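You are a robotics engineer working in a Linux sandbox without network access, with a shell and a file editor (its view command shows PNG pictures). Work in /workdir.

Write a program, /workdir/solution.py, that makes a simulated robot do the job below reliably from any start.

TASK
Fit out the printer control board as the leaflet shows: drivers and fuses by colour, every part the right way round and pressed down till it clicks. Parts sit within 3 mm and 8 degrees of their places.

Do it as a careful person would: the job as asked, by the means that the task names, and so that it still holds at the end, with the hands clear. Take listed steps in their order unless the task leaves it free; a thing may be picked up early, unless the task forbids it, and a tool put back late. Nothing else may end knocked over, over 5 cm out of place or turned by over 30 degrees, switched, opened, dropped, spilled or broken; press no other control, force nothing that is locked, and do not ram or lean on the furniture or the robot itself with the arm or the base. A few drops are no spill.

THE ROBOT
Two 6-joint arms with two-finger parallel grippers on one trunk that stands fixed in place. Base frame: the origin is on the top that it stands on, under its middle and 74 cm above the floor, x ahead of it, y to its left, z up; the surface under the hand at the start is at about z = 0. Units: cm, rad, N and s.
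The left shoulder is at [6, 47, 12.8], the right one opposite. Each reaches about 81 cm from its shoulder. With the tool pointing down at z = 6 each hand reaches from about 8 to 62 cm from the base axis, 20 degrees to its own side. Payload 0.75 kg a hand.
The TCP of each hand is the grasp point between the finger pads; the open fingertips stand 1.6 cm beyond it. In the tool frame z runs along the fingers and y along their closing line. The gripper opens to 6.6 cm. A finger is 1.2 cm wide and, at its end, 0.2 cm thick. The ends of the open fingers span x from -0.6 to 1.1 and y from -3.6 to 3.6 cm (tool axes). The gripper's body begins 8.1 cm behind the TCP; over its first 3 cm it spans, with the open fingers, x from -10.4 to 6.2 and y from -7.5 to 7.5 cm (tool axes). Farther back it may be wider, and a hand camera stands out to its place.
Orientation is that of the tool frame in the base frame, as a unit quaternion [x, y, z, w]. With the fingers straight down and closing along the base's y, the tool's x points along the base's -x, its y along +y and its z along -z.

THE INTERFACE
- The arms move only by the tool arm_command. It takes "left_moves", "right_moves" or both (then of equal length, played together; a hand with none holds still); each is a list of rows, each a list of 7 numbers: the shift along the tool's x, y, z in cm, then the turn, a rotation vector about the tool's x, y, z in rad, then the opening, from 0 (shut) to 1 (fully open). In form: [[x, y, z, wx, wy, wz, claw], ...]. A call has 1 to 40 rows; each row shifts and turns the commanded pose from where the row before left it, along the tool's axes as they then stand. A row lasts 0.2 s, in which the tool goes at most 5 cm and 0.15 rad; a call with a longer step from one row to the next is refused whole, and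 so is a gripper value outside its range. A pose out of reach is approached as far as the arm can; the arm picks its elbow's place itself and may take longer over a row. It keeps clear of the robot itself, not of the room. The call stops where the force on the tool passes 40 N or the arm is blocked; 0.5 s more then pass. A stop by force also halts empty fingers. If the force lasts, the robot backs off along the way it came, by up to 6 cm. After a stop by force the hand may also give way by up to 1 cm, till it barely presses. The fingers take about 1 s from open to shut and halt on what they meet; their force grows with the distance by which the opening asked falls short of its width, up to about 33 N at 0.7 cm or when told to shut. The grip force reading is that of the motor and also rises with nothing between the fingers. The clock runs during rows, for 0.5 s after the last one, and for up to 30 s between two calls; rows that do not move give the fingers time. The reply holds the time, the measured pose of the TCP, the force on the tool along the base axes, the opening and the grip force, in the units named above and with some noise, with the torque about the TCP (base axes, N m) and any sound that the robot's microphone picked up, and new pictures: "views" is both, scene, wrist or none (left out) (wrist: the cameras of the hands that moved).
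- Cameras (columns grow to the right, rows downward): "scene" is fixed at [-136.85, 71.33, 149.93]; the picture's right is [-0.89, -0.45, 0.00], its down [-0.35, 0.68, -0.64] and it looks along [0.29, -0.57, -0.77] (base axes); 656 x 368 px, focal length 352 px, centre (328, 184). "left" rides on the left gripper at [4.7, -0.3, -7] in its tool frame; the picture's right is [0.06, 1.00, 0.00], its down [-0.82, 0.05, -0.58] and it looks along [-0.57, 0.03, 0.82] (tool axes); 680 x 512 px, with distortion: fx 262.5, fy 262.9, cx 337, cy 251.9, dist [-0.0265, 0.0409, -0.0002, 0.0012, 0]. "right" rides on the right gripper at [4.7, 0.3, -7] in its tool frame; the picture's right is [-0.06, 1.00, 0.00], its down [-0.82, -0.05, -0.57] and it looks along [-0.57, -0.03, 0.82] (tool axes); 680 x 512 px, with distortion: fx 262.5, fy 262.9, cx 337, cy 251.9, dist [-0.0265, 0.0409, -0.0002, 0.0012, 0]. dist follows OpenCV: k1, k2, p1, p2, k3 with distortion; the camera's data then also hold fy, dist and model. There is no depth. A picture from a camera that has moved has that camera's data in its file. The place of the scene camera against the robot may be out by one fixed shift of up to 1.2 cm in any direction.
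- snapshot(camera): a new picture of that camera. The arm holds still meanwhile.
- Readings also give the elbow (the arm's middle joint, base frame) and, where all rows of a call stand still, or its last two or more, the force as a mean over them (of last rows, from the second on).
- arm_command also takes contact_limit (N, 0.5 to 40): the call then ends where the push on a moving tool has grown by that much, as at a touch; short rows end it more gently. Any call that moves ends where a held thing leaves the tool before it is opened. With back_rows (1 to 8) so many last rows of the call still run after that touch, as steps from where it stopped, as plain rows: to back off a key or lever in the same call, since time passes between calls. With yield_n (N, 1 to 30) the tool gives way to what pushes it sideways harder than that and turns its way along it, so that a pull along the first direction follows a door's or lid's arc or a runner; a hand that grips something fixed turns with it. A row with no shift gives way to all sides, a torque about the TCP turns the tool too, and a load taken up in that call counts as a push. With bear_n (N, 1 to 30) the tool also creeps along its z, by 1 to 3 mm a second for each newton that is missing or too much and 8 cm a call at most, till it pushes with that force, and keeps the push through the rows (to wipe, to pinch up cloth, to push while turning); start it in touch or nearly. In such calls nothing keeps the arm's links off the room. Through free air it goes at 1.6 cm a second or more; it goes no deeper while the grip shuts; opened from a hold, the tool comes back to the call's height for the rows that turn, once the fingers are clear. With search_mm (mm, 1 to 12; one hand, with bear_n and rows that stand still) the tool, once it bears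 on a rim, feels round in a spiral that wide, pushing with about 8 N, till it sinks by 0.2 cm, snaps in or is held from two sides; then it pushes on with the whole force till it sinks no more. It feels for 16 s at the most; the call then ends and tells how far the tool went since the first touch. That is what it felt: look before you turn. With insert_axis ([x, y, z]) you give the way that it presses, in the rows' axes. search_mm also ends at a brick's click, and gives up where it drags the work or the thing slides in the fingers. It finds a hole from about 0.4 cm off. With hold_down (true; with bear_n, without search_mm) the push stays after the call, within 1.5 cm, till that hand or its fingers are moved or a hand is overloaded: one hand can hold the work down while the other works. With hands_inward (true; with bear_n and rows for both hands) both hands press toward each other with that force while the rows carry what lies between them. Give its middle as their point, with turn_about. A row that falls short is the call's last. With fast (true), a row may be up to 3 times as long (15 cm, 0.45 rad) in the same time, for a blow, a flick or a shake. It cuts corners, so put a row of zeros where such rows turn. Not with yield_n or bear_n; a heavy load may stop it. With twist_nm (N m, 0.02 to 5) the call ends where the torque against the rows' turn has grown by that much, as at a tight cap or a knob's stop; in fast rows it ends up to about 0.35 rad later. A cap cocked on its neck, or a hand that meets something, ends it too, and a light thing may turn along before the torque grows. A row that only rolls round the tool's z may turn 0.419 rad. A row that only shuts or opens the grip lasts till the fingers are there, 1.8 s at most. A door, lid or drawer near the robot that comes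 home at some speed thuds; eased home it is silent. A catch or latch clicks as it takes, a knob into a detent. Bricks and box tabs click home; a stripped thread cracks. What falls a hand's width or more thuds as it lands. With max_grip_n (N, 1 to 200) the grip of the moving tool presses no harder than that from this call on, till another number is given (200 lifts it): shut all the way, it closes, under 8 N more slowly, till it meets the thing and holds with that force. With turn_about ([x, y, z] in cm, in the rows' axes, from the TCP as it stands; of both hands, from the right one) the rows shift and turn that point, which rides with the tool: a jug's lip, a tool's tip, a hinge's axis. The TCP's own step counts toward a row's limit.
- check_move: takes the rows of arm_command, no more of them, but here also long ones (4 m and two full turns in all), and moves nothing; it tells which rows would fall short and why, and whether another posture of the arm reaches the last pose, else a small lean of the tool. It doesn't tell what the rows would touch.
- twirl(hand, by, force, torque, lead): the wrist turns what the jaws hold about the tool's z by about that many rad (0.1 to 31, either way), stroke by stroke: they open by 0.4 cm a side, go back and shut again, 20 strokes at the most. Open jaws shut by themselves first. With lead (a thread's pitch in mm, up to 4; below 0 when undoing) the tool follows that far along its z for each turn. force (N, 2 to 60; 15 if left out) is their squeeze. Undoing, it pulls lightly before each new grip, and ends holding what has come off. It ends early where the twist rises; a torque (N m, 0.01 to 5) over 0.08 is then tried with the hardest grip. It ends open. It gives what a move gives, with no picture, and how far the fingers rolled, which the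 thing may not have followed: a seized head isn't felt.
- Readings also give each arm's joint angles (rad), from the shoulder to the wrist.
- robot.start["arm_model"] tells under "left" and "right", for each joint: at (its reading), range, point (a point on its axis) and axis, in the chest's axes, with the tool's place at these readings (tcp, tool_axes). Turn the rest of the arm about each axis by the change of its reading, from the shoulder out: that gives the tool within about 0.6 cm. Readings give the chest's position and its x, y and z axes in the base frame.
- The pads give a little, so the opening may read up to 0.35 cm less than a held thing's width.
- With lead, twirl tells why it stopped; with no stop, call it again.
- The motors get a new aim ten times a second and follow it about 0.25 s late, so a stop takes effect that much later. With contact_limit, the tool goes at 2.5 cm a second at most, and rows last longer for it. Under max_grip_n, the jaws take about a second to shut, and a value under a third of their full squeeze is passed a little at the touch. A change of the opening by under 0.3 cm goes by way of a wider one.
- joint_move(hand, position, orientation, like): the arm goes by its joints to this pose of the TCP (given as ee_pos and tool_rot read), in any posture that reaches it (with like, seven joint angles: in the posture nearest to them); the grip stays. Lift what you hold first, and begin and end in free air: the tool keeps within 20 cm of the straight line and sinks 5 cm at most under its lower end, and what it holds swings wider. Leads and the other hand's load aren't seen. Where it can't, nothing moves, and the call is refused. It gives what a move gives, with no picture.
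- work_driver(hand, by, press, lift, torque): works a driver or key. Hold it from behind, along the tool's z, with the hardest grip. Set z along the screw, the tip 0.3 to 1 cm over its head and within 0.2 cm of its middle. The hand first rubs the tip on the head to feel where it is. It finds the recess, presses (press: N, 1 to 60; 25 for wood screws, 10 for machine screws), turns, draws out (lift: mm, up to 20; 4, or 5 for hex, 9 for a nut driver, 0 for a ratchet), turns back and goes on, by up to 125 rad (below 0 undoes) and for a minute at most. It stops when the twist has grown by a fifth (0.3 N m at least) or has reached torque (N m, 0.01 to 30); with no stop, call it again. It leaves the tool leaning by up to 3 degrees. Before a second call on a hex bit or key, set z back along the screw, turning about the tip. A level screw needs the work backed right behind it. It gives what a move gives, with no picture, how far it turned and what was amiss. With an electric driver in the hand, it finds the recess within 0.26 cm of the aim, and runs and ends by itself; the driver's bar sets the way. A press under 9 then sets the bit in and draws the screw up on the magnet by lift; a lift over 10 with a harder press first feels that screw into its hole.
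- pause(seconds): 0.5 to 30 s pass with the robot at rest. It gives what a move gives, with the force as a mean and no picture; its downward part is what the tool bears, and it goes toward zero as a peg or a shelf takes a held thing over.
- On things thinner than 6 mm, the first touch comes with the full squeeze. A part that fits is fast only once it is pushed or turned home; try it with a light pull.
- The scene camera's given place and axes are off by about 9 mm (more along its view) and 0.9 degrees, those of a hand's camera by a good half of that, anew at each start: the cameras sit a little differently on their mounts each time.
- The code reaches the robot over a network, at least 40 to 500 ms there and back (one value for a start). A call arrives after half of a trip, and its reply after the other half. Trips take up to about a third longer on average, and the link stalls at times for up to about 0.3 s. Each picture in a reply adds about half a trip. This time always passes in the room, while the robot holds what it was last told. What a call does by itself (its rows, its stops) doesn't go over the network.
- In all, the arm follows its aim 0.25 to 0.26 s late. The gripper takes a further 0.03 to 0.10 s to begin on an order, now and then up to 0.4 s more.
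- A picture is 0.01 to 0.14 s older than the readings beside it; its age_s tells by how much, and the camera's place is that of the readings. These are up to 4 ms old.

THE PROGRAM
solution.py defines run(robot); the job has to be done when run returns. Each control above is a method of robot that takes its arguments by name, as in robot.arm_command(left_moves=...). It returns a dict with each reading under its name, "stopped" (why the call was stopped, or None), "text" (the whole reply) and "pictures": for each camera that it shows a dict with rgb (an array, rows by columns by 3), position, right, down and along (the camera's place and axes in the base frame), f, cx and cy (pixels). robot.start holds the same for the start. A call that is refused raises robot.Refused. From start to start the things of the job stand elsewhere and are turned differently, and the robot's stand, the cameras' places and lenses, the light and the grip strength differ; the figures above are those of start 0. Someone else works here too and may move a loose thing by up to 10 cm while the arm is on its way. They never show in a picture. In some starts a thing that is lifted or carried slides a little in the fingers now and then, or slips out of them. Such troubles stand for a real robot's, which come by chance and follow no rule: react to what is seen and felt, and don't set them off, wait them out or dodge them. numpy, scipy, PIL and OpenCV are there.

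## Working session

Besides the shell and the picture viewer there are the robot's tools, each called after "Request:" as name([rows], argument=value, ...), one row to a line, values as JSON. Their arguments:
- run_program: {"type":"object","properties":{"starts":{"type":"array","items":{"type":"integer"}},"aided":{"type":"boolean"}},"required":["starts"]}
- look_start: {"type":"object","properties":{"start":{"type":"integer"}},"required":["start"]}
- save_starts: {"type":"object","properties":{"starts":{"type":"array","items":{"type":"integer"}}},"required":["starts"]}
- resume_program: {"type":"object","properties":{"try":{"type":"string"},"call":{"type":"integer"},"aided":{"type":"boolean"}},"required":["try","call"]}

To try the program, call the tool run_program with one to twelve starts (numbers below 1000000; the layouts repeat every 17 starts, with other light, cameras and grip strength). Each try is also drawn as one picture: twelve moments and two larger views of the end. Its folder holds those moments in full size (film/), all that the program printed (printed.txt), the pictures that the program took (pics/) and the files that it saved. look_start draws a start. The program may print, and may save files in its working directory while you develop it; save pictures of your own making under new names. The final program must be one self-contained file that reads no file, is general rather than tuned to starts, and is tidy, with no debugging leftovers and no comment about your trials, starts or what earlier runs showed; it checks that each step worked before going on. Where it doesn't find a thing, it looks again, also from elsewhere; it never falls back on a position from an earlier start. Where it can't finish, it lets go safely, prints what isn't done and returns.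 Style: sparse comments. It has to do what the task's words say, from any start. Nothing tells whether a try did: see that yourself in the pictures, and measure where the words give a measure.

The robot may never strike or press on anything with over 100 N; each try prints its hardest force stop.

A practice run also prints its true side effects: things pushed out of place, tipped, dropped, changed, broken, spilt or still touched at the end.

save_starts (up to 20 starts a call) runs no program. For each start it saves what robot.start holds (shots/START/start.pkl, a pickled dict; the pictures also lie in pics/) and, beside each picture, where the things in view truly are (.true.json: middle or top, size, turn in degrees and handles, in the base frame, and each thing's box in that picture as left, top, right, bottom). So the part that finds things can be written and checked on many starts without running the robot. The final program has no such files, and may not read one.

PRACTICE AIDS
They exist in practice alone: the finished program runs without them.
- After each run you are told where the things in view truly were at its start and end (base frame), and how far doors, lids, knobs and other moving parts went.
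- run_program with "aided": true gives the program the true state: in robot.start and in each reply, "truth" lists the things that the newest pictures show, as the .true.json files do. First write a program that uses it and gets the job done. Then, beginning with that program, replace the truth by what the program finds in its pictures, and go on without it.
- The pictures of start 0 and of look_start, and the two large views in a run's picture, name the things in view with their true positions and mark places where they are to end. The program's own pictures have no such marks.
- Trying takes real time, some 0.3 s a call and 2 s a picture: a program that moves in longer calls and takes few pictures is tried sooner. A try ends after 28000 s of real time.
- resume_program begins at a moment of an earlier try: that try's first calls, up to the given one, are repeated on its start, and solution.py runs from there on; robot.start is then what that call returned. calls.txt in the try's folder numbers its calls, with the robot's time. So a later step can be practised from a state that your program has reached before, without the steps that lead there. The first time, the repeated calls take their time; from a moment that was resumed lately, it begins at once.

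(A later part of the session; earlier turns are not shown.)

```bash
cd /workdir; cat src/d_arm.py src/i_bench.py
```

```text
from c_fit import *

# ---------------------------------------------------------------- the arms
# A hand's frame has the tool's axes and lies between the fingertips.

UPPER_ARM, CRANK, FOREARM, WRIST = np.hypot(5.955, 30), np.arctan2(5.955, 30), 30.0, 19.98
LIMITS = np.array([(-2.9, 2.9), (-1.7, 1.17), (0.5, 3.0), (-2.0, 2.0), (0.2, 2.13), (-2.98, 2.98)])
TIPS = frame((0.37, 0, 1.58))
DOWN = np.diag([-1.0, 1, -1])
OPEN = 6.6
STIFFNESS = np.array([7000, 33000, 30000, 7500, 7500, 2000])
SHAKE = np.array([0, 0, 0, -1, 1, -1]) / 1000
LEVERS = np.array([1, 1, 0.4, 2, 2, 2])
# How far the readings may be out: six joint offsets, the camera's shift and turn, the sag of two joints.
SPREAD = np.r_[np.array([1.2, 0.8, 0.8, 2.6, 1.6, 2.4]) * DEG, 0.33, 0.33, 0.5, [0.007] * 5]
# A finger's sections: distance from the tip, least and most x, least and most y from the pad.
FINGER = np.array([(0, -0.485, 0.485, 0, 0.18), (2.5, -1.385, 0.985, 0.25, 1.265), (5, -2.35, 1.7, 0.5, 2.4),
                   (8, -3.6, 3.6, 0.8, 3.6)])


def facing(yaw, lean=0.0):
    """A hand that points down, its camera looking toward yaw; leaning raises the camera's side."""
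    return rot(yaw * Z) @ rot(lean * Y) @ DOWN


def finger(width, side, backs):
    sections = np.array([np.interp(backs, FINGER[:, 0], column) for column in FINGER.T]).T
    return np.array([[(x, side * (width / 2 + y), -back) for x in (x0, x1) for y in (y0, y1)]
                     for back, x0, x1, y0, y1 in sections])


def slopes_of(function, x):
    here = function(x)
    return np.array([(function(x + 1e-5 * step) - here) / 1e-5 for step in np.eye(len(x))]).T


def eased(count):
    return (1 - np.cos(np.linspace(0, np.pi, int(count) + 1)[1:])) / 2


class Arm:
    def __init__(self, robot, side):
        self.robot, self.side = robot, side
        self.sign = sign = 1 if side == "left" else -1
        self.mirror, self.shoulder = np.array([-sign, 1, 1, -sign, 1, -sign]), np.array([6, 47 * sign, 12.8])
        self.errors, self.guess, self.certainty = np.zeros(14), np.zeros(14), np.diag(SPREAD ** -2)
        self.gain, self.blur = np.ones(3, np.float32), 1.0
        self.aim, self.way, self.bias = None, np.zeros(6), np.zeros(6)
        self.opening, self.load = OPEN, np.zeros((0, 3))
        self.sound, self.latches, self.pops = None, 0, []
        self.read(robot.start)
        picture = robot.start["pictures"][side]
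        axes = Rotation.from_matrix(np.array([picture[key] for key in ("right", "down", "along")]).T)
        self.mount = inv(self.hand()) @ frame(picture["position"], axes.as_matrix())

    def tool(self, joints):
        q1, q2, q3, q4, q5, q6 = joints * self.mirror
        base = rot(q1 * Z)
        forearm = base @ rot((q2 + q3) * Y)
        R = forearm @ rot(q4 * Z) @ rot(q5 * Y) @ rot(q6 * Z)
        elbow = self.shoulder + UPPER_ARM * base @ (np.sin(q2 + CRANK), 0, np.cos(q2 + CRANK))
        return frame(elbow + FOREARM * forearm[:, 2] + WRIST * R[:, 2], R)

    @staticmethod
    def offsets(joints, errors):
        upper, fore = np.sin(joints[1] + CRANK), np.sin(joints[1] + joints[2])
        return errors[:6] + (0, errors[12] * (0.6 * upper + 0.4 * fore), errors[13] * fore, 0, 0, 0)

    def hand(self, joints=None, errors=None):
        joints, errors = self.joints if joints is None else joints, self.errors if errors is None else errors
        return self.tool(joints + self.offsets(joints, errors)) @ TIPS

    def lens(self, errors=None):
        errors = self.errors if errors is None else errors
        return self.mount @ frame(errors[6:9], rot(errors[9:12]))

    def camera(self, joints, errors=None):
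        return self.hand(joints, errors) @ self.lens(errors)

    def reach(self, hand, spare=0.0):
        """The joint readings that put the hand there, or None."""
        tool = hand @ inv(TIPS)
        wrist = tool[:3, 3] - WRIST * tool[:3, 2] - self.shoulder
        cosine = (wrist @ wrist - UPPER_ARM ** 2 - FOREARM ** 2) / (2 * UPPER_ARM * FOREARM)
        bend, q1 = np.arccos(np.clip(cosine, -1, 1)), np.arctan2(wrist[1], wrist[0])
        upper = np.arctan2(norm(wrist[:2]), wrist[2]) - np.arctan2(np.sin(bend), UPPER_ARM / FOREARM + np.cos(bend))
        R = (rot(q1 * Z) @ rot((upper + bend) * Y)).T @ tool[:3, :3]
        joints = self.mirror * (q1, upper - CRANK, bend + CRANK, np.arctan2(R[1, 2], R[0, 2]),
                                np.arccos(np.clip(R[2, 2], -1, 1)), np.arctan2(R[2, 1], -R[2, 0]))
        joints = joints - self.offsets(joints, self.errors)
        return joints if (LIMITS[:, 0] + spare < joints).all() and (joints < LIMITS[:, 1] - spare).all() else None

    def jacobian(self, point):
        ride = inv(self.hand()) @ frame(point)
        return slopes_of(lambda joints: gap(self.hand(joints) @ ride, frame(point)), self.joints)

    def read(self, reply):
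        self.reply, self.width = reply, reply[self.side + "_width"]
        self.force = np.array(reply[self.side + "_force"])  # DEV
        joints = np.delete(reply[self.side + "_joint angles"], 2)
        tool = frame(reply[self.side + "_ee_pos"], Rotation.from_quat(reply[self.side + "_tool_rot"]).as_matrix())
        J = slopes_of(lambda q: gap(self.tool(q), tool), joints)
        noise = np.diag([100.0, 100, 100, 1, 1, 1])
        self.joints = joints + J.T @ np.linalg.solve(J @ J.T + noise, gap(tool, self.tool(joints)))
        for self.sound in re.findall("snap|click|pop", str(reply.get("heard"))):
            say("heard", self.sound, quiet=True)  # DEV
            self.latches += 1 if self.clicked else -1
            self.pops += [] if self.clicked else [(self.hand(), self.width)]

    @property
    def clicked(self):
        return self.sound in ("snap", "click")

    @staticmethod
    def friction(joints):
        """The middle and half width of the band by which each joint may stay behind its aim."""
        out = np.sin(joints[1] + CRANK)
        return np.array([[0.3, -11.5 - 15.8 * out, -6, 1.5, -1, -0.4], [2.6, 9 + 7.8 * out, 5.3, 2.7, 3.3, 2]]) / 1000

    def jump(self, joints):
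        """Goes by the joints; unlike rows, this leaves no doubt about the motors' aim."""
        self.aim, self.bias = joints + self.friction(joints)[0], np.zeros(6)
        tool = self.tool(self.aim)
        try:
            self.read(self.robot.joint_move(hand=self.side, position=tool[:3, 3].tolist(),
                                            orientation=Rotation.from_matrix(tool[:3, :3]).as_quat().tolist(),
                                            like=np.insert(self.aim, 2, 0).tolist()))
        except self.robot.Refused:
            say("jump refused")  # DEV
            self.aim = self.joints + self.friction(self.joints)[0]
        self.learn(False)

    def learn(self, sliding):
        middle, half = self.friction(self.joints)
        lag = self.aim - self.joints - middle
        self.way = np.where(sliding, self.way, np.clip((lag - self.bias) / half, -1, 1))
        self.bias = np.clip(lag - self.way * half, -0.012, 0.012)

    def send(self, aims, opening=None, views="none"):
        """Takes the motors' aim through a list; tells why the arm stopped early, if it did."""
        self.opening = self.opening if opening is None else opening
        rows = []
        for aim in aims:
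            step = inv(self.tool(self.aim)) @ self.tool(aim)
            count = int(max(norm(step[:3, 3]) / 4.95, norm(rotvec(step)) / 0.149)) + 1
            turn, self.aim = rotvec(step) / count, aim
            rows += [[*rot(-k * turn) @ step[:3, 3] / count, *turn] for k in range(count)]
        rows = [[*map(float, row), float(self.opening / OPEN)] for row in rows + [[0] * 6]]
        while rows:
            now, rows = rows[:40], rows[40:]
            self.read(self.robot.arm_command(**{self.side + "_moves": now}, views="none" if rows else views))
            if stopped := self.reply["stopped"]:
                say("STOP", stopped[:90], self.force)  # DEV
                self.jump(self.joints)
                return stopped
        return None

    def follow(self, path, opening=None, views="none"):
        """Takes the joints through a list of readings, aiming as far ahead as their friction needs."""
        start = last = self.joints
        aims = []
        for joints in path:
            (middle, half), moving = self.friction(joints), abs(joints - last) > 2e-4
            self.way, last = np.where(moving, np.sign(joints - last), self.way), np.where(moving, joints, last)
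            self.bias = self.bias * (abs(joints - start) < 0.06)
            aims.append(joints + middle + self.bias + self.way * half)
        stopped = self.send(aims, opening, views)
        if not stopped:
            self.learn((self.joints - start) * self.way > 1e-3)
        return stopped

    def guide(self, point, shift, shakes):
        """Lowers a point of the hand by the shoulder and steers it (x, y, z, yaw) by the wrist, shaken free of friction."""
        used, step = [1, 3, 4, 5], np.zeros(6)
        step[used] = np.linalg.solve(self.jacobian(point)[np.ix_((0, 1, 2, 5), used)], shift)
        way = self.way * (1, 0, 1, 0, 0, 0) + (0, 1, 0, 0, 0, 0)
        start, self.way = self.aim + (way - self.way) * self.friction(self.joints)[1], way
        parts = np.minimum(np.arange(1, len(shakes) + 1) / (len(shakes) - 1), 1)
        stopped = self.send([start + part * step + shake * SHAKE for part, shake in zip(parts, shakes)])
        self.learn(not stopped)
        return stopped

    def push(self, joints, point, force, offsets=(0,)):
        """Bears on something with a force while the motors' aim goes through some offsets."""
        (middle, half), J = self.friction(joints), self.jacobian(point)
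        way = np.tanh(20 * np.linalg.solve(J, np.r_[force, 0, 0, 0]))
        aim = joints + middle + 0.7 * way * half + force @ J[:3] / STIFFNESS
        stopped = self.send([aim + offset for offset in offsets])
        self.bias = np.zeros(6)
        return stopped

    def relax(self, opening=None, views="none"):
        """Takes all push out of the joints, and then moves the fingers."""
        self.way, self.bias = np.zeros((2, 6))
        return self.send([self.joints + self.friction(self.joints)[0]], opening, views)

    def line(self, goal, start=None, stride=1.5):
        """The joint readings along a straight way of the hand, as far as it is in reach."""
        start = self.hand() if start is None else start
        way = gap(goal, start)
        count = 1 + 1.6 * max(norm(way[:3]) / stride, norm(way[3:]) / 0.12)
        path = [self.reach(nudge(start, way * part), -0.02) for part in eased(count)]
        return list(itertools.takewhile(lambda joints: joints is not None, path))

    def sweep(self, stops):
        """The joint readings, a row apart, along even turns of the joints from stop to stop."""
        fine = np.vstack([stops[0], *(np.linspace(a, b, 9)[1:] for a, b in zip(stops, stops[1:]))])
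        tools = [self.tool(joints) for joints in fine]
        ways = [gap(a, b) for a, b in zip(tools, tools[1:])]
        rows = np.cumsum([0] + [max(norm(way[:3]) / 3.6, norm(way[3:]) / 0.125, 1e-6) for way in ways])
        count = int(rows[-1]) + 4
        pace = np.minimum(np.minimum(0.4 * np.arange(1, count + 1), 0.12 * np.arange(count, 0, -1) ** 1.8), 1)
        return list(np.array([np.interp(np.cumsum(pace) / pace.sum() * rows[-1], rows, joint) for joint in fine.T]).T)

    def trim(self, goal):
        """The small step toward a pose that is surest, given that a joint which turns back has play."""
        J, miss = self.jacobian(goal[:3, 3]) * LEVERS[:, None], gap(goal, self.hand()) * LEVERS
        play, options = self.friction(self.joints)[1], []
        for used in map(np.array, itertools.product((0, 1), repeat=6)):
            step = np.linalg.solve((J * used).T @ (J * used) + 0.5 * np.eye(6), (J * used).T @ miss)
            doubt = used * (3e-4 + 0.2 * play * abs(np.sign(step) - self.way))
            options.append((((miss - J @ step) ** 2).sum() + ((J * doubt) ** 2).sum(), step))
        return self.joints + min(options, key=lambda option: option[0])[1]

    def settle(self, goal, tolerance):
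        """Goes straight to a pose in free air and corrects what friction leaves; tells how far off it ends."""
        stopped = self.follow(self.line(goal, stride=0.8))
        for left in range(3, -1, -1):
            miss = norm(gap(goal, self.hand()) * LEVERS)
            note("settle", miss=gap(goal, self.hand()), left=left, bias=self.bias, way=self.way)  # DEV
            if stopped or miss < tolerance or not left:
                return miss
            stopped = self.follow([self.trim(goal)])

    def view(self):
        pictures = self.reply["pictures"] or self.robot.snapshot(camera=self.side)["pictures"]
        view = View(pictures[self.side])
        view.index = note("view", side=self.side, joints=self.joints, width=self.width)  # DEV
        view.arm, view.joints, view.opening = self, self.joints, self.width
        return self.develop(view)

    def develop(self, view):
        view.rgb *= self.gain
        view.blur, view.clear, view.camera = self.blur, view.inside.copy(), self.camera(view.joints)
        for side, (backs, margin) in itertools.product((-1, 1), (((0, 2.5), 2), ((2.5, 5), 4), ((5, 8), 6))):
            view.blank(view.clear, carry(inv(self.lens()), finger(view.opening, side, backs).reshape(-1, 3)), margin)
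        return view

    def learn_camera(self, views):
        """Takes the colour cast from the mat, and the blur and the camera's place from the open fingers."""
        pixels = np.vstack([smooth(view.rgb, 2)[:240:4, ::4].reshape(-1, 3) for view in views]) + 1
        red, blue = np.log(pixels[:, ::2] / pixels[:, 1:2]).T
        mat = pixels[(-0.3 < red) & (red < -0.05) & (-0.2 < blue) & (blue < 0.1) & (red + blue < -0.1)]
        self.gain = MAT / np.median(mat[mat[:, 1] > 0.7 * np.percentile(mat[:, 1], 80)], 0)
        green = np.sort([view.rgb[..., 1] for view in views], 0)[-2] * self.gain[1]
        calm, square = cv2.medianBlur(green, 5), np.ones((9, 9))
        light = np.maximum(smooth(cv2.dilate(calm, square), 1), 90)
        dark = np.minimum(smooth(cv2.erode(calm, square), 1), 45)
        shade = (green - dark) / (light - dark)
        fine = cv2.resize(shade, None, fx=3, fy=3, interpolation=cv2.INTER_CUBIC)
        labels = cv2.connectedComponents((fine < 0.5).astype(np.uint8))[1]
        fingers = (np.isin(labels, labels[len(labels) * 2 // 3]) & (labels > 0)).astype(np.uint8)
        inner, outer = (cv2.distanceTransform(mask, cv2.DIST_L2, 0) for mask in (fingers, 1 - fingers))
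        distance = smooth(np.where(fingers, 0.5 - inner, outer - 0.5).astype(np.float32) / 3, 3)
        outline = []
        for tip, root in (finger(OPEN, side, (0, 2.5)) for side in (-1, 1)):
            for a, b, count in ((tip[3], root[3], 14), (tip[2], tip[0], 10), (tip[0], root[0], 14)):
                outline += list(np.linspace(a, b, count)[1:-1])

        def drawn(errors):
< truncated lines 271-325 >
...elf.middle - other.middle)[:2]) < 1.5

    def box(self):
        margin = 0.15 * (self.held is not None)
        return self.pose, self.kind.shape.lo - margin, self.kind.shape.hi + margin, self.kind.colour


def parts_in_order():
    """The leaflet's steps."""
    def plugged(name):
        return Part(name, KINDS[name], frame((*SOCKETS[name].middle[:2], PCB)))

    drivers = [plugged(f"{colour} driver") for colour in DRIVER_X]
    sinks = [Part(f"heat sink of the {each.name}", KINDS["heat sink"], raised(each.seat, 0.76), each) for each in drivers]
    others = ["radio", *(f"{colour} fuse" for colour in FUSE_X), "wide plug", "narrow plug", "relay", "stick", "card"]
    return [*drivers, *sinks, *map(plugged, others)]


class Bench:
    def __init__(self, robot):
        self.arms = [Arm(robot, side) for side in ("left", "right")]
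        self.board, self.parts = Board(self.arms), parts_in_order()
        self.holders, self.leaflets, self.clutter, self.lookouts = {}, [], [], []
        self.working = None

    def boxes(self, *without):
        boxes = [TABLE, *ROBOT, *self.leaflets, *self.clutter]
        if self.board.place is not None:
            boxes += [box for shape in (PLATE, *FITTINGS) if shape not in without for box in shape.placed(self.board.pose)]
        boxes += [box for number, pose in self.holders.items() if number not in without for box in HOLDERS[number].placed(pose)]
        return boxes + [part.box() for part in self.parts
                        if part.pose is not None and part not in without and not any(map(part.mistaken_for, without))]

    def space(self, *without):
        return Space(self.boxes(*without))

    def free_spots(self, part):
        """Places on the mat near the board with much room round them."""
        room = cv2.distanceTransform((~footprint(self.boxes(part)[1:], 0)).astype(np.uint8), cv2.DIST_L2, 5) * CELL
        worth, spots = np.minimum(room, 4) - 0.06 * norm((GRID - (30, 0)) * (1, 2), axis=2), []
        for _ in range(3):
            spots.append(np.r_[GRID.reshape(-1, 2)[worth.argmax()], 0])
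            worth[norm(GRID - spots[-1][:2], axis=2) < 10] = -9
        return spots

    @staticmethod
    def parked(arm):
        return arm.reach(frame((27, 36 * arm.sign, 20), facing(-60 * arm.sign * DEG)))

    @staticmethod
    def travel(arm, joints, space, opening, views="none"):
        if stopped := arm.follow(route(arm, joints, space, opening), opening, views):
            raise Trouble(stopped)

    def go(self, arm, joints, opening=None, views="none"):
        """Moves an arm through free air, the other one out of the way."""
        if joints is None:
            raise Trouble("out of reach")
        if self.working not in (None, arm):
            self.go(self.working, self.parked(self.working), OPEN)
        self.working, opening = arm, arm.opening if opening is None else opening
        self.travel(arm, joints, self.space(*(part for part in self.parts if part.held is not None)), opening, views)

    def look(self, arm, joints):
        self.go(arm, joints, OPEN, views="wrist")
        return arm.view()

    def get_bearings(self):
        """Looks over the whole bench with both hands, and calibrates the arms on the board."""
        views, near = [], []
        for arm in self.arms:
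            arm.jump(self.parked(arm))
        for arm in self.arms:
            own = [self.look(arm, arm.reach(frame((x, y, 15.5), facing(-90 * arm.sign * DEG)))) for x, y in LOOKOUTS[arm.side]]
            arm.learn_camera(own)
            views += own
            own = [view for view in own if abs(view.camera[1, 3]) < 26]
            self.board.locate(own)
            for yaw, lean, roll in np.array([(-90, -25, 0), (-10, 0, 15), (-160, -10, -15)]) * DEG:
                R = facing(yaw * arm.sign, lean) @ rot(roll * arm.sign * X)
                joints = arm.reach(frame(self.board.pose[:3, 3] + (0, 3 * arm.sign, 2) - R @ (2.5, 0, 8), R))
                if joints is not None:
                    own.append(self.look(arm, joints))
                    views.append(own[-1])
            near += own
        fitting = self.board.measure(near)
        say("board", self.board.place * (1, 1, 57.3), fitting)  # DEV
        note("calib", place=self.board.place, arms={a.side: dict(errors=a.errors, gain=a.gain, blur=a.blur, mount=a.mount) for a in self.arms})  # DEV
        if fitting < 3:
            raise Trouble("the board was not found")
        for view in views:
            view.camera = view.arm.camera(view.joints)
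            self.lookouts.append((view.arm, view.joints))
        return views

    def candidates(self, views, kinds, allowed=True):
        """What might be a part of some kinds in some pictures, each with its promise."""
        trays = [HOLDERS[number].placed(pose)[0] for number, pose in self.holders.items()]
        chart = Chart(views, 1 + 1.3 * footprint(PLATE.placed(self.board.pose), 0) + 0.6 * footprint(trays, 0))
        allowed = allowed & ~footprint(ROBOT + self.leaflets, 1) & (abs(GRID - (28, -6)) < (29, 43)).all(2)
        bulky = Space(ROBOT + [box for box in self.clutter if min(box[2][:2]) > 1.75])
        known, space, found = self.boxes(), self.space(), []
        for kind in kinds:
            for point in chart.spots(kind.colour, known, allowed)[:12]:
                if best := best_views(views, point, 3):
                    lead = recognise(best, kind, point, space, False, self.slots(kind, point))
                    lead.promise = max(lead.score + 2, 0.1) * (0.4 if bulky.distances(point[None]).min() < 1.5 else 1)
                    if lead.fit < 0.2:
                        lead.pose, lead.middle = frame(point - 0.7 * Z), point
                    found.append(lead)
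        return found

    def take_stock(self, views):
        """Finds the holders, the leaflet, the loose parts and what else lies about."""
        loose = [part for part in self.parts if not part.fitted]
        for part in loose:
            part.pose, part.seen = None, False
        chart = Chart(views, 0.6)
        self.holders, self.leaflets, self.clutter = self.holders | chart.holders(), chart.leaflets(), []
        self.clutter = chart.clutter(self.boxes()[1:])
        found = self.candidates(views, dict.fromkeys(part.kind for part in loose))
        for part in loose:
            part.leads = [lead for lead in found if lead.kind is part.kind]
            if part.kind.name == "card" and 0 in self.holders and not part.not_at:
                part.pose = self.holders[0] @ SLOTS["card"][0]
        for part, lead in sorted(((part, lead) for part in loose for lead in part.leads), key=lambda pair: Part.doubt(*pair)):
            free = all(other.pose is None or norm((other.middle - lead.middle)[:2]) > 1.5 for other in loose)
            if part.pose is None and lead.fit > 0.2 and free:
                part.pose, part.leads = lead.pose, [other for other in part.leads if other is not lead]
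        self.clutter = []
        self.clutter = chart.clutter(self.boxes()[1:])
        note("stock", views=[v.index for v in views], boxes=self.boxes())  # DEV

    def slots(self, kind, point):
        """The poses near a point in which a part would stand in the holder or in the board."""
        poses = [self.board.pose @ part.seat for part in self.parts if part.kind is kind and not part.fitted]
        poses += [self.holders[0] @ slot for slot in SLOTS.get(kind.name.split()[-1], ()) if 0 in self.holders]
        return [T for T in poses if norm((T[:3, 3] - point)[:2]) < 2]

    def viewpoint(self, part, views):
        """An arm and its joints for a close, free look at a part from another side than before."""
        point = part.middle
        top = np.r_[point[:2], max(carry(part.pose, part.kind.shape.corners)[:, 2].max(), 1.2)]
        others, space, options = self.space(part), self.space(), []
        sides = [(view.camera[:2, 3] - point[:2]) / (view.camera[2, 3] - point[2]) for view in views]
        for arm, yaw, (rank, (lean, spot)) in itertools.product(self.arms, range(0, 360, 20), enumerate(STANCES)):
            R = facing(yaw * DEG, lean * DEG)
            hand = frame(top - R @ spot, R)
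            joints = arm.reach(hand, 0.05)
            if joints is not None and all(view.arm is arm for view in views):
                eye = arm.camera(joints)[:3, 3]
                alike = sum(np.exp(-(norm((eye - point)[:2] / (eye - point)[2] - side) / 0.55) ** 2) for side in sides)
                travel = 0.15 * abs(joints - arm.joints).max() + 0.5 * (arm is not self.working) - 0.05 * arm.sign * point[1]
                from_behind = part.kind.marked_in_front * part.pose[:3, 1] @ (eye - point) / norm(eye - point)
                options.append((0.15 * rank + 4 * alike + travel + 1.5 * from_behind, arm, joints, hand, eye))
        best = (np.inf, None, None)
        for cost, arm, joints, hand, eye in sorted(options, key=lambda option: option[0]):
            if cost < best[0] and space.room(hand, hand_balls(OPEN)) > 0.9:
                hidden = others.cast(eye, ring(*point[:2], 1.6, 1.6, (point[2] + top[2]) / 2) - eye)[1] < 0.97
                best = min(best, (cost + 3 * hidden.mean(), arm, joints), key=lambda option: option[0])
        return best[1:]

    def place_holders(self, views, point):
        """Corrects the poses of the holders near a point by their slots."""
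        for number, pose in self.holders.items():
            if Space(HOLDERS[number].placed(pose)).distances(point[None]).min() < 3:
                space, T = self.space(number), pose
                prior = inv(doubt_about(pose[:3, 3], pose, np.eye(3), (0.4, 0.4, 0.02), (0.001, 0.001, 0.04)))
                for resolution in (4, 10):
                    slots = [slot for slot in map(Shape, zip(HOLDERS[number].solids[1:]))]
                    pairs = [(Crop(view, carry(T, slot.middle), 3, resolution, space), slot)
                             for slot in slots for view in best_views(views, carry(T, slot.middle), 2)]
                    T = refine(pairs, T, prior, pose, slack=0.05)[0]
                say("holder", number, gap(T, pose)[[0, 1, 5]] * (10, 10, 57), quiet=True)  # DEV
                self.holders[number] = on_table(*T[:2, 3], heading(T))

    def outdone(self, part, found, views):
        """Whether a larger part of a like colour explains the same pixels better."""
        if part.kind.name not in RIVALS:
            return False
        kind = KINDS[RIVALS[part.kind.name]]
        rival = recognise(views, kind, found.middle, self.space(part), True, [])
        space = Space([TABLE, (rival.pose, kind.shape.lo - 0.3, kind.shape.hi + 0.3, kind.colour)])
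        eyes = [view.camera[:3, 3] for view in views]
        say("rival", rival.score / found.score, [space.cast(eye, (found.middle - eye)[None])[0][0] for eye in eyes], quiet=True)  # DEV
        return rival.score > found.score and all(space.cast(eye, (found.middle - eye)[None])[0] == kind.colour for eye in eyes)

    def examine(self, part):
        """Takes close looks at where a part is thought to be, till they leave no doubt; gives what they show."""
        kind, views = part.kind, [self.look(*self.viewpoint(part, []))]
        while len(views) < 4:
            views.append(self.look(*self.viewpoint(part, views)))
            if len(views) == 2:
                self.place_holders(views, part.middle)
            for _ in range(2):
                point = part.middle
                found = recognise(views, kind, point, self.space(part), True, self.slots(kind, point), [part.pose])
                report("exam", part, found, views, point=point, boxes=self.boxes(part), hints=[part.pose, *self.slots(kind, point)])  # DEV
                if found.belief < 0.6 * SURE or self.outdone(part, found, views):
                    return SimpleNamespace(belief=0)
                part.pose = found.pose
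                if norm((found.middle - point)[:2]) < 0.9:
                    break
            if found.belief > SURE and found.lead > 0.5:
                break
        return found

    def follow_leads(self, part, count):
        """Examines a part's pose and its likeliest leads, and keeps the best; less is asked after each vain search."""
        leads = sorted(part.leads, key=part.doubt)
        poses, part.leads = [part.pose] * (part.pose is not None) + [lead.pose for lead in leads[:count]], leads[count:]
        best = SimpleNamespace(belief=max(SURE - 0.25 * part.searches, 1.4), pose=None)
        for part.pose in poses:
            point, found = part.middle, self.examine(part)
            best = max(best, found, key=lambda each: each.belief)
            if best.belief > SURE:
                break
            part.not_at.append(point)
        part.pose, part.seen = best.pose, best.pose is not None
        if part.seen:
            self.clutter = [box for box in self.clutter if Space([box]).distances(part.middle[None]).min() > 0.3]
            for other in self.parts:
                other.pose = None if other.mistaken_for(part) else other.pose
        return part.seen

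    def find(self, part):
        """Makes sure of a part's pose: where it was, else near by, else anywhere."""
        if part.pose is not None:
            last = part.middle
            if self.follow_leads(part, 0 if part.seen else min(sum(lead.promise > 3 for lead in part.leads), 2)):
                return
            nearest = sorted(self.lookouts, key=lambda at: norm(carry(at[0].hand(at[1]), 15 * Z - 2 * X) - last))[:4]
            views = [self.look(*at) for at in sorted(nearest, key=lambda at: at[0] is not self.working)]
            part.leads += self.candidates(views, [part.kind], norm(GRID - last[:2], axis=2) < 15)
        if not self.follow_leads(part, 5):
            part.searches += 1
            self.take_stock([self.look(*at) for at in self.lookouts])
            raise Trouble("not found")

    def board_in(self, view):
        """The board's pose as one picture shows it."""
        pose, pairs = self.board.pose, []
        for owner, shape in self.board.features.items():
            point = carry(pose, shape.middle)
            if norm(point - view.camera[:3, 3]) < 22 and view.window(carry(inv(view.camera) @ pose, shape.corners), 0):
                pairs.append((Crop(view, point, norm(shape.size) / 2 + 0.8, 40, self.space(owner)), shape))
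        doubt = doubt_about(view.arm.hand(view.joints)[:3, 3], pose, np.eye(3), 0.15, 0.006)
        return refine(pairs, refine(pairs, pose, inv(doubt), rounds=4, soften=1.5)[0], inv(doubt), pose, slack=0.025)[0]

    def track(self, part, view, pivot, axes, shifts, turns):
        """Fits a part in one picture, near where it is thought to be."""
        kind, patches = part.kind, [Patch(view, part.kind, part.middle, 40, self.space(part))]
        doubt = doubt_about(pivot, part.pose, axes, shifts, turns)
        return adjust(patches, kind, adjust(patches, kind, part.pose, doubt, soften=1.5).pose, doubt, part.pose)
```

```bash
cd /workdir; cat dev/hooks.py dev/rep.py dev/only.py dev/summ.py dev/build.py; cat tmp/x1.py tmp/x2.py
```

```text
import pickle, time, traceback
np.set_printoptions(precision=2, suppress=True, linewidth=200)
LOG = []
T0, LIMIT = time.time(), 5000


def note(tag, **data):
    LOG[-1].setdefault("notes", []).append((tag, data))
    return len(LOG) - 1


def pack(reply):
    e = dict(reply)
    e["pictures"] = {k: dict(v, rgb=cv2.imencode('.jpg', np.asarray(v['rgb'])[..., ::-1], [1, 95, cv2.IMWRITE_JPEG_SAMPLING_FACTOR, cv2.IMWRITE_JPEG_SAMPLING_FACTOR_444])[1]) for k, v in reply.get("pictures", {}).items()}
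    return e


class Recorder:
    def __init__(self, robot):
        self.robot, self.start, self.Refused = robot, robot.start, robot.Refused
        LOG.append(dict(pack(robot.start), call="start", args={}))

    def __getattr__(self, name):
        def call(**args):
            t = time.time()
            if t - T0 > LIMIT: raise TimeoutError("watchdog")
            reply = getattr(self.robot, name)(**args)
            LOG.append(dict(pack(reply), call=name, args=args, real=time.time() - t))
            return reply
        return call


def recorded(job):
    def run(robot):
        t, c = time.time(), time.process_time()
        try:
            job(Recorder(robot))
        except Exception:
            print(traceback.format_exc()[-900:])
        finally:
            pickle.dump(LOG, open("log.pkl", "wb"))
            print("calls", len(LOG), "pics", sum(len(e["pictures"]) for e in LOG), "real %.0f cpu %.0f" % (time.time() - t, time.process_time() - c))
    return run
cv2.setNumThreads(1)
np.set_printoptions(precision=1, suppress=True, linewidth=200)
NAMES={'motor driver':'driver','wide terminal plug':'wide plug','narrow terminal plug':'narrow plug','radio module':'radio','memory stick':'stick','memory card':'card'}
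def kind_of(name):
    for a,b in NAMES.items(): name=name.replace(a,b)
    return KINDS.get(name)
OUT=open('out.txt','w')
def fmt(x): return '%.2f'%x if isinstance(x,(float,np.floating)) else '['+' '.join('%.1f'%v for v in x)+']' if isinstance(x,np.ndarray) and x.ndim==1 else str(x)
def say(*a,quiet=False):
    s='%d '%(len(LOG)-1)+' '.join(map(fmt,a)); print(s,file=OUT,flush=True)
    if not quiet: print(s)
def true_of(kind,p):
    for e in LOG[::-1][:12]:
        if e.get('truth'):
            return min([t for t in e['truth'] if kind_of(t['name']) is kind],key=lambda t:norm(t['centre']-p),default=None)
def report(tag,part,found=None,views=(),**k):
    if tag=='stock':
        return say('stock',*['%s %s;'%(p.kind.name,None if p.pose is None else fmt(p.middle)) for p in part],quiet=True)
    s=[]; plan=k.pop('plan',None)
    if plan: s+=[plan.arm.side,plan.cost,'tip',plan.grasp[:3,3]*10,'dir',plan.grasp[:3,2],'w',plan.width,plan.wide]; k['grasp']=plan.grasp
    if found:
        t=true_of(part.kind,found.middle); s+=['fit',found.fit,'a',found.agreement,'d',(found.middle-part.middle)*10,'%.0f'%(part.kind.turn_between(found.pose,part.pose)/DEG)]
        if hasattr(found,'lead'): s+=['lead',found.lead,'B',found.belief,'at',found.middle,'t%.0f'%(np.arccos(found.pose[2,2].clip(-1,1))/DEG)]
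        if t: s+=['err',(found.middle-t['centre'])*10,'T%d'%t['tilt'],'y%.0f'%((heading(found.pose)/DEG-t['yaw']+180)%360-180)]
    note(tag,name=part.name,kind=part.kind.name,pose=part.pose,held=part.held,found=found and found.pose,fit=found and found.fit,views=[v.index for v in views],**k)
    say(tag,part.name.replace('heat sink of the','sink'),*s,*[x for a,b in k.items() if a not in('boxes','hints','point','goal','seat','grasp') for x in(a,b)],quiet=True)
def wanted(part): return not WANT or any(w in part.name for w in WANT)
WANT=[]
TRIES={}
def give_up(part):
    TRIES[part]=TRIES.get(part,0)+1
    return TRIES[part]>8 or part.searches>2
run=recorded(run)
TAB={0: {'purple motor driver': [31.4, 22.4], 'red motor driver': [42.1, -1.6], 'yellow motor driver': [42.4, 23.0], 'pink motor driver': [30.6, 6.0], 'blue fuse': [27.0, -15.3], 'red fuse': [12.4, -20.6], 'relay': [13.2, -11.4], 'brown fuse': [11.3, -23.5]}, 1: {'purple motor driver': [30.5, 22.0], 'red motor driver': [39.2, 16.2], 'yellow motor driver': [38.0, 24.1], 'red fuse': [22.4, -36.9], 'relay': [33.3, -10.2], 'pink motor driver': [21.4, 7.1], 'blue fuse': [15.3, -21.7], 'brown fuse': [3.2, -19.5]}, 2: {'purple motor driver': [24.4, 25.9], 'red motor driver': [38.0, 2.2], 'yellow motor driver': [38.5, 17.6], 'pink motor driver': [26.3, 13.6], 'brown fuse': [25.2, -17.1], 'blue fuse': [25.3, -0.7], 'relay': [36.3, -7.2], 'red fuse': [3.4, -16.3]}, 3: {'purple motor driver': [25.8, 19.8], 'red motor driver': [28.9, 10.5], 'yellow motor driver': [33.4, 16.6], 'pink motor driver': [24.8, 4.9], 'relay': [35.3, -37.5], 'red fuse': [18.2, -29.7], 'blue fuse': [12.5, -17.3]}, 4: {'purple motor driver': [25.9, 24.8], 'red motor driver': [41.1, 0.1], 'yellow motor driver': [36.2, 25.2], 'pink motor driver': [31.3, 13.6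], 'relay': [18.1, 5.3], 'brown fuse': [17.3, -23.6], 'red fuse': [12.2, -17.2], 'blue fuse': [9.4, -11.8]}, 5: {'purple motor driver': [26.0, 18.3], 'yellow motor driver': [43.7, 16.7], 'pink motor driver': [30.3, 9.8], 'blue fuse': [26.7, -9.6], 'relay': [22.7, -6.1], 'red motor driver': [46.4, 1.1], 'brown fuse': [18.0, -5.0], 'red fuse': [12.3, -18.1]}, 6: {'purple motor driver': [34.0, 7.1], 'red motor driver': [39.9, -8.7], 'yellow motor driver': [37.5, 11.8], 'pink motor driver': [29.5, 2.9], 'brown fuse': [21.5, -37.8], 'red fuse': [37.0, -42.7], 'relay': [41.1, -15.4], 'blue fuse': [4.1, -15.8]}, 7: {'purple motor driver': [17.6, 21.3], 'red motor driver': [24.2, 13.8], 'yellow motor driver': [36.9, 24.8], 'blue fuse': [19.8, -7.7], 'relay': [30.1, -35.0], 'pink motor driver': [13.6, 16.4], 'brown fuse': [15.6, -15.3], 'red fuse': [14.3, -27.4]}, 8: {'purple motor driver': [38.2, 25.2], 'red motor driver': [42.2, 7.1], 'yellow motor driver': [39.6, 13.4], 'pink motor driver': [27.0, 8.7], 'brown fuse': [27.2, -2.7], 'relay': [36.5, 3.3], 'red fuse': [6.9, -8.0], 'blue fuse': [10.4, -13.3]}, 9: {'purple motor driver': [28.1, 16.3], 'red motor driver': [32.0, 11.0], 'yellow motor driver': [28.9, 24.8], 'pink motor driver': [22.2, 8.9], 'relay': [39.4, -34.8], 'red fuse': [19.4, -33.9], 'blue fuse': [7.5, -7.8], 'brown fuse': [7.0, -14.5]}, 10: {'purple motor driver': [36.9, 22.9], 'red motor driver': [41.6, 0.2], 'yellow motor driver': [33.7, 20.4], 'pink motor driver': [25.5, 15.9], 'relay': [35.0, -14.6], 'red fuse': [7.4, -21.8], 'blue fuse': [19.7, -26.1], 'brown fuse': [7.0, -9.9]}, 11: {'purple motor driver': [25.9, 17.2], 'red motor driver': [40.2, 9.8], 'yellow motor driver': [26.2, 24.6], 'pink motor driver': [25.7, 12.4], 'relay': [37.5, -5.8], 'brown fuse':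 [18.8, -27.9], 'red fuse': [12.9, -33.0], 'blue fuse': [11.2, -8.7]}, 12: {'purple motor driver': [28.1, 21.0], 'red motor driver': [42.5, 5.3], 'yellow motor driver': [35.2, 15.0], 'pink motor driver': [20.5, 13.9], 'brown fuse': [26.4, -32.3], 'relay': [14.9, -17.3], 'red fuse': [3.3, -22.9], 'blue fuse': [12.1, -11.4]}, 13: {'purple motor driver': [32.5, 21.1], 'red motor driver': [27.3, 17.4], 'yellow motor driver': [45.5, 21.8], 'pink motor driver': [32.2, 12.8], 'red fuse': [24.6, -32.6], 'relay': [34.0, -35.8], 'brown fuse': [8.0, -22.3], 'blue fuse': [6.5, -6.1]}, 14: {'red motor driver': [39.9, 9.7], 'yellow motor driver': [23.4, 23.9], 'brown fuse': [22.7, -23.4], 'pink motor driver': [21.1, 10.3], 'red fuse': [16.2, -36.2], 'blue fuse': [6.6, -16.8], 'relay': [13.4, -29.2], 'purple motor driver': [16.9, 20.0]}, 15: {'purple motor driver': [32.3, 15.5], 'red motor driver': [41.9, -2.6], 'yellow motor driver': [40.4, 6.6], 'pink motor driver': [20.5, 10.2], 'brown fuse': [28.7, -13.4], 'red fuse': [27.2, -26.3], 'blue fuse': [24.0, -10.8], 'relay': [15.4, -34.3]}, 16: {'red motor driver': [31.7, 13.6], 'yellow motor driver': [35.1, 18.0], 'pink motor driver': [35.2, 4.9], 'blue fuse': [21.6, -21.5], 'relay': [22.3, -13.9], 'purple motor driver': [10.0, 17.2], 'brown fuse': [7.7, -19.8], 'red fuse': [16.1, -26.6]}}
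W={0: ['pink driver', 'brown'], 1: ['pink driver', 'narrow', 'relay'], 2: ['blue fuse', 'brown'], 5: ['radio', 'blue fuse', 'relay'], 7: ['blue fuse'], 8: ['brown'], 9: [], 11: ['brown'], 12: ['radio', 'pink driver'], 13: ['radio'], 14: ['yellow driver', 'purple driver'], 15: ['purple driver'], 16: ['narrow', 'relay']}
def wanted(part):
    T=[t for e in LOG[:24] for t in e.get('truth') or []]
    n=max(TAB,key=lambda n:sum(t['name'] in TAB[n] and norm(np.subtract(t['centre'][:2],TAB[n][t['name']]))<0.3 for t in T))
    return any(w in part.name for w in W[n])
import sys,re,glob,pickle,numpy as np
for d in sorted(glob.glob('/workdir/runs/%s*'%sys.argv[1])):
    L=pickle.load(open(d+'/slim.pkl','rb')); print('==',d.split('/')[-1],'L',int(d.split('start')[-1])%17); last=None; o=''
    for l in open(d+'/out.txt'):
        w=l.split(); tag=w[1]
        m=re.match(r'\d+ \w+ ((?:sink )?\w+ (?:driver|fuse|plug)|radio|relay|stick|card)',l)
        if m and tag!='stock' and m[1]!=last: last=m[1]; o+='\n%4s %-12s'%(w[0],last.replace(' driver','D'))
        f=lambda k:re.search(k+r' (\[.*?\]|\S+)',l)[1]
        v=lambda k:np.array(f(k)[1:-1].split(),float)
        if tag=='exam': o+=' E'+f('B')[:-1]
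        elif tag in('plan','stage','slide'): o+=' %s%s'%(tag,re.search(r'(left|right) (\S+)',l)[2][:-1])
        elif tag=='grip': o+=' g%.0f'%np.linalg.norm(v('off'))
        elif tag=='held' and float(f('gain'))>.5: o+=' SLID'
        elif tag=='down': o+=' d%.0f/%.0f'%(np.linalg.norm(v('miss')[:2]),v('miss')[2])
        elif tag=='press': o+=' p'+w[2]
        elif tag=='heard': o+=' '+{'snap':'*','pop':'POP'}.get(w[2],w[2])
        elif tag=='done': o+=' OK'
        elif tag in('TROUBLE','STOP','AGAIN','home'): o+=' '+tag+('('+' '.join(w[-3:])+')' if tag=='TROUBLE' else '')
    print(o[1:])
    T={}
    for e in L:
        for t in e.get('truth') or []:
            if re.search('motor driver|fuse$|plug|relay|radio|memory|sink',t['name']) and (t['name']!='heat sink' or t['centre'][2]>2.9 and t['centre'][2]<3.4): T[t['name']+(str(round(t['centre'][1]/1.65)) if t['name']=='heat sink' else '')]=t
    print('final',' '.join('%s z%.1f T%d;'%(k.replace(' motor','').replace(' terminal','').replace('memory ','').replace('heat ',''),t['centre'][2],t['tilt']) for k,t in T.items() if t['tilt']>1))
import sys,glob,re
mods=sorted(glob.glob('/workdir/src/[a-z]_*.py'))
names=[m.split('/')[-1][:-3] for m in mods]
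out=[]
for f in mods+sys.argv[1:]:
    s=open(f).read()
    s=re.sub(r'^from (%s|hooks) import \*\n+'%'|'.join(names),'',s,flags=re.M)
    if len(sys.argv)==1: s=re.sub(r'^.*# DEV\n','',s,flags=re.M)
    out.append(s.rstrip('\n'))
open('/workdir/solution.py','w').write('\n\n\n'.join(out)+'\n')
compile(open('/workdir/solution.py').read(),'s','exec')
def tr(tag,part,arm):
    e=LOG[-1]; T=e.get('truth') or []
    d=[t for t in T if kind_of(t['name']) is part.base.kind]
    s=[]
    if d:
        d=d[0]; k=min([t for t in T if 'sink' in t['name']],key=lambda t:norm(np.subtract(t['centre'],d['centre'])),default=d)
        s=[np.array(d['centre']),d['tilt'],np.array(k['centre']),k['tilt'],k['yaw']]
    say(tag,e.get('heard') or '',*s,'hand',(arm.hand()[:3,3]-part.goal[:3,3])*10,'F',arm.force,'w',arm.width)
def job(robot):
    F,part=restore(robot); arm=F.working; tr('start',part,arm)
    F.press(arm,part.goal[:3,3],0.35); tr('press',part,arm)
    if not arm.pops:
        h=arm.hand(); F.rise(arm,0.6); arm.follow(arm.line(h)); tr('tug',part,arm)
    F.let_go(part,3.0); F.draw_back(part); tr('back',part,arm)
    F.fit(part)
    F.fit_again(part); tr('end',part,arm)
    print([(i,e['heard']) for i,e in enumerate(LOG) if e.get('heard')],part.fitted,part.base.fitted)
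run=recorded(job)
```

```bash
cd /workdir; sed -i "/tag=='held' and float/d" dev/summ.py; ./py dev/build.py && ./py dev/lint.py | tail; ./py dev/build.py dev/hooks.py dev/rep.py; wc -l solution.py; sed -n 1,45p src/i_bench.py; df -h /workdir | tail -1; du -sh runs
```

```text
unused {'run'}
attrs? {'append', 'update'}
lines 2186 longest 132
2303 solution.py
from h_plan import *

# ---------------------------------------------------------------- what is known of the bench, and looking at it

TABLE = (np.eye(4), (-50, -99, -5), (99, 99, 0), "mat")
ROBOT = [(np.eye(4), (-9, -5.5, 0), (5.5, 5.5, 40), "mat")] + [
    (on_table(6, y, yaw * DEG), (-radius, -0.42 * radius, 0), (radius, 0.42 * radius, top), "black")
    for y in (-47, 47) for radius, top in ((7.5, 18), (10.5, 2)) for yaw in (0, 45, 90, 135)]
SURE = 1.9
LOOKOUTS = {"left": [(37, 28), (37, 17), (37, 6), (17, 6), (17, 17), (19, 26)],
            "right": [(37, -42), (37, -31), (37, -20), (37, -9), (16, -9), (14, -20), (16, -29), (24, -41)]}
# Close looks: how the hand leans, and where the top of the part is in the hand's frame.
STANCES = [(-15, (0.5, 0, 2.2)), (0, (-1.5, 0, 2.4)), (0, (0.5, 0, 4.5)), (18, (-0.5, 0, 3)), (-30, (0.5, 0, 4)),
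           (35, (0, 0, 4))]


class Trouble(Exception):
    """A step that did not work."""


class Part:
    def __init__(self, name, kind, seat, base=None):
        self.name, self.kind, self.seat, self.base = name, kind, seat, base
        self.pose = self.held = None
        self.seen = self.fitted = self.clicked = self.pressed = self.cleared = False
        self.grip = self.searches = self.offers = 0
        self.failed, self.leads, self.not_at, self.trouble = [], [], [], "not reached"

    @property
    def middle(self):
        return carry(self.pose, self.kind.shape.middle)

    def doubt(self, lead):
        return -lead.promise * 0.6 ** sum(norm((lead.middle - point)[:2]) < 1.5 for point in self.not_at)

    def mistaken_for(self, other):
        """Whether this part has only been guessed at, in the place that is now taken to be another's."""
        placed = isinstance(other, Part) and other.held is None and self.pose is not None and other.pose is not None
        return placed and not self.seen and norm((self.middle - other.middle)[:2]) < 1.5

    def box(self):
        margin = 0.15 * (self.held is not None)
        return self.pose, self.kind.shape.lo - margin, self.kind.shape.hi + margin, self.kind.colour


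/dev/vda        252G  8.1G   74G  10% /
6.5G	runs
```

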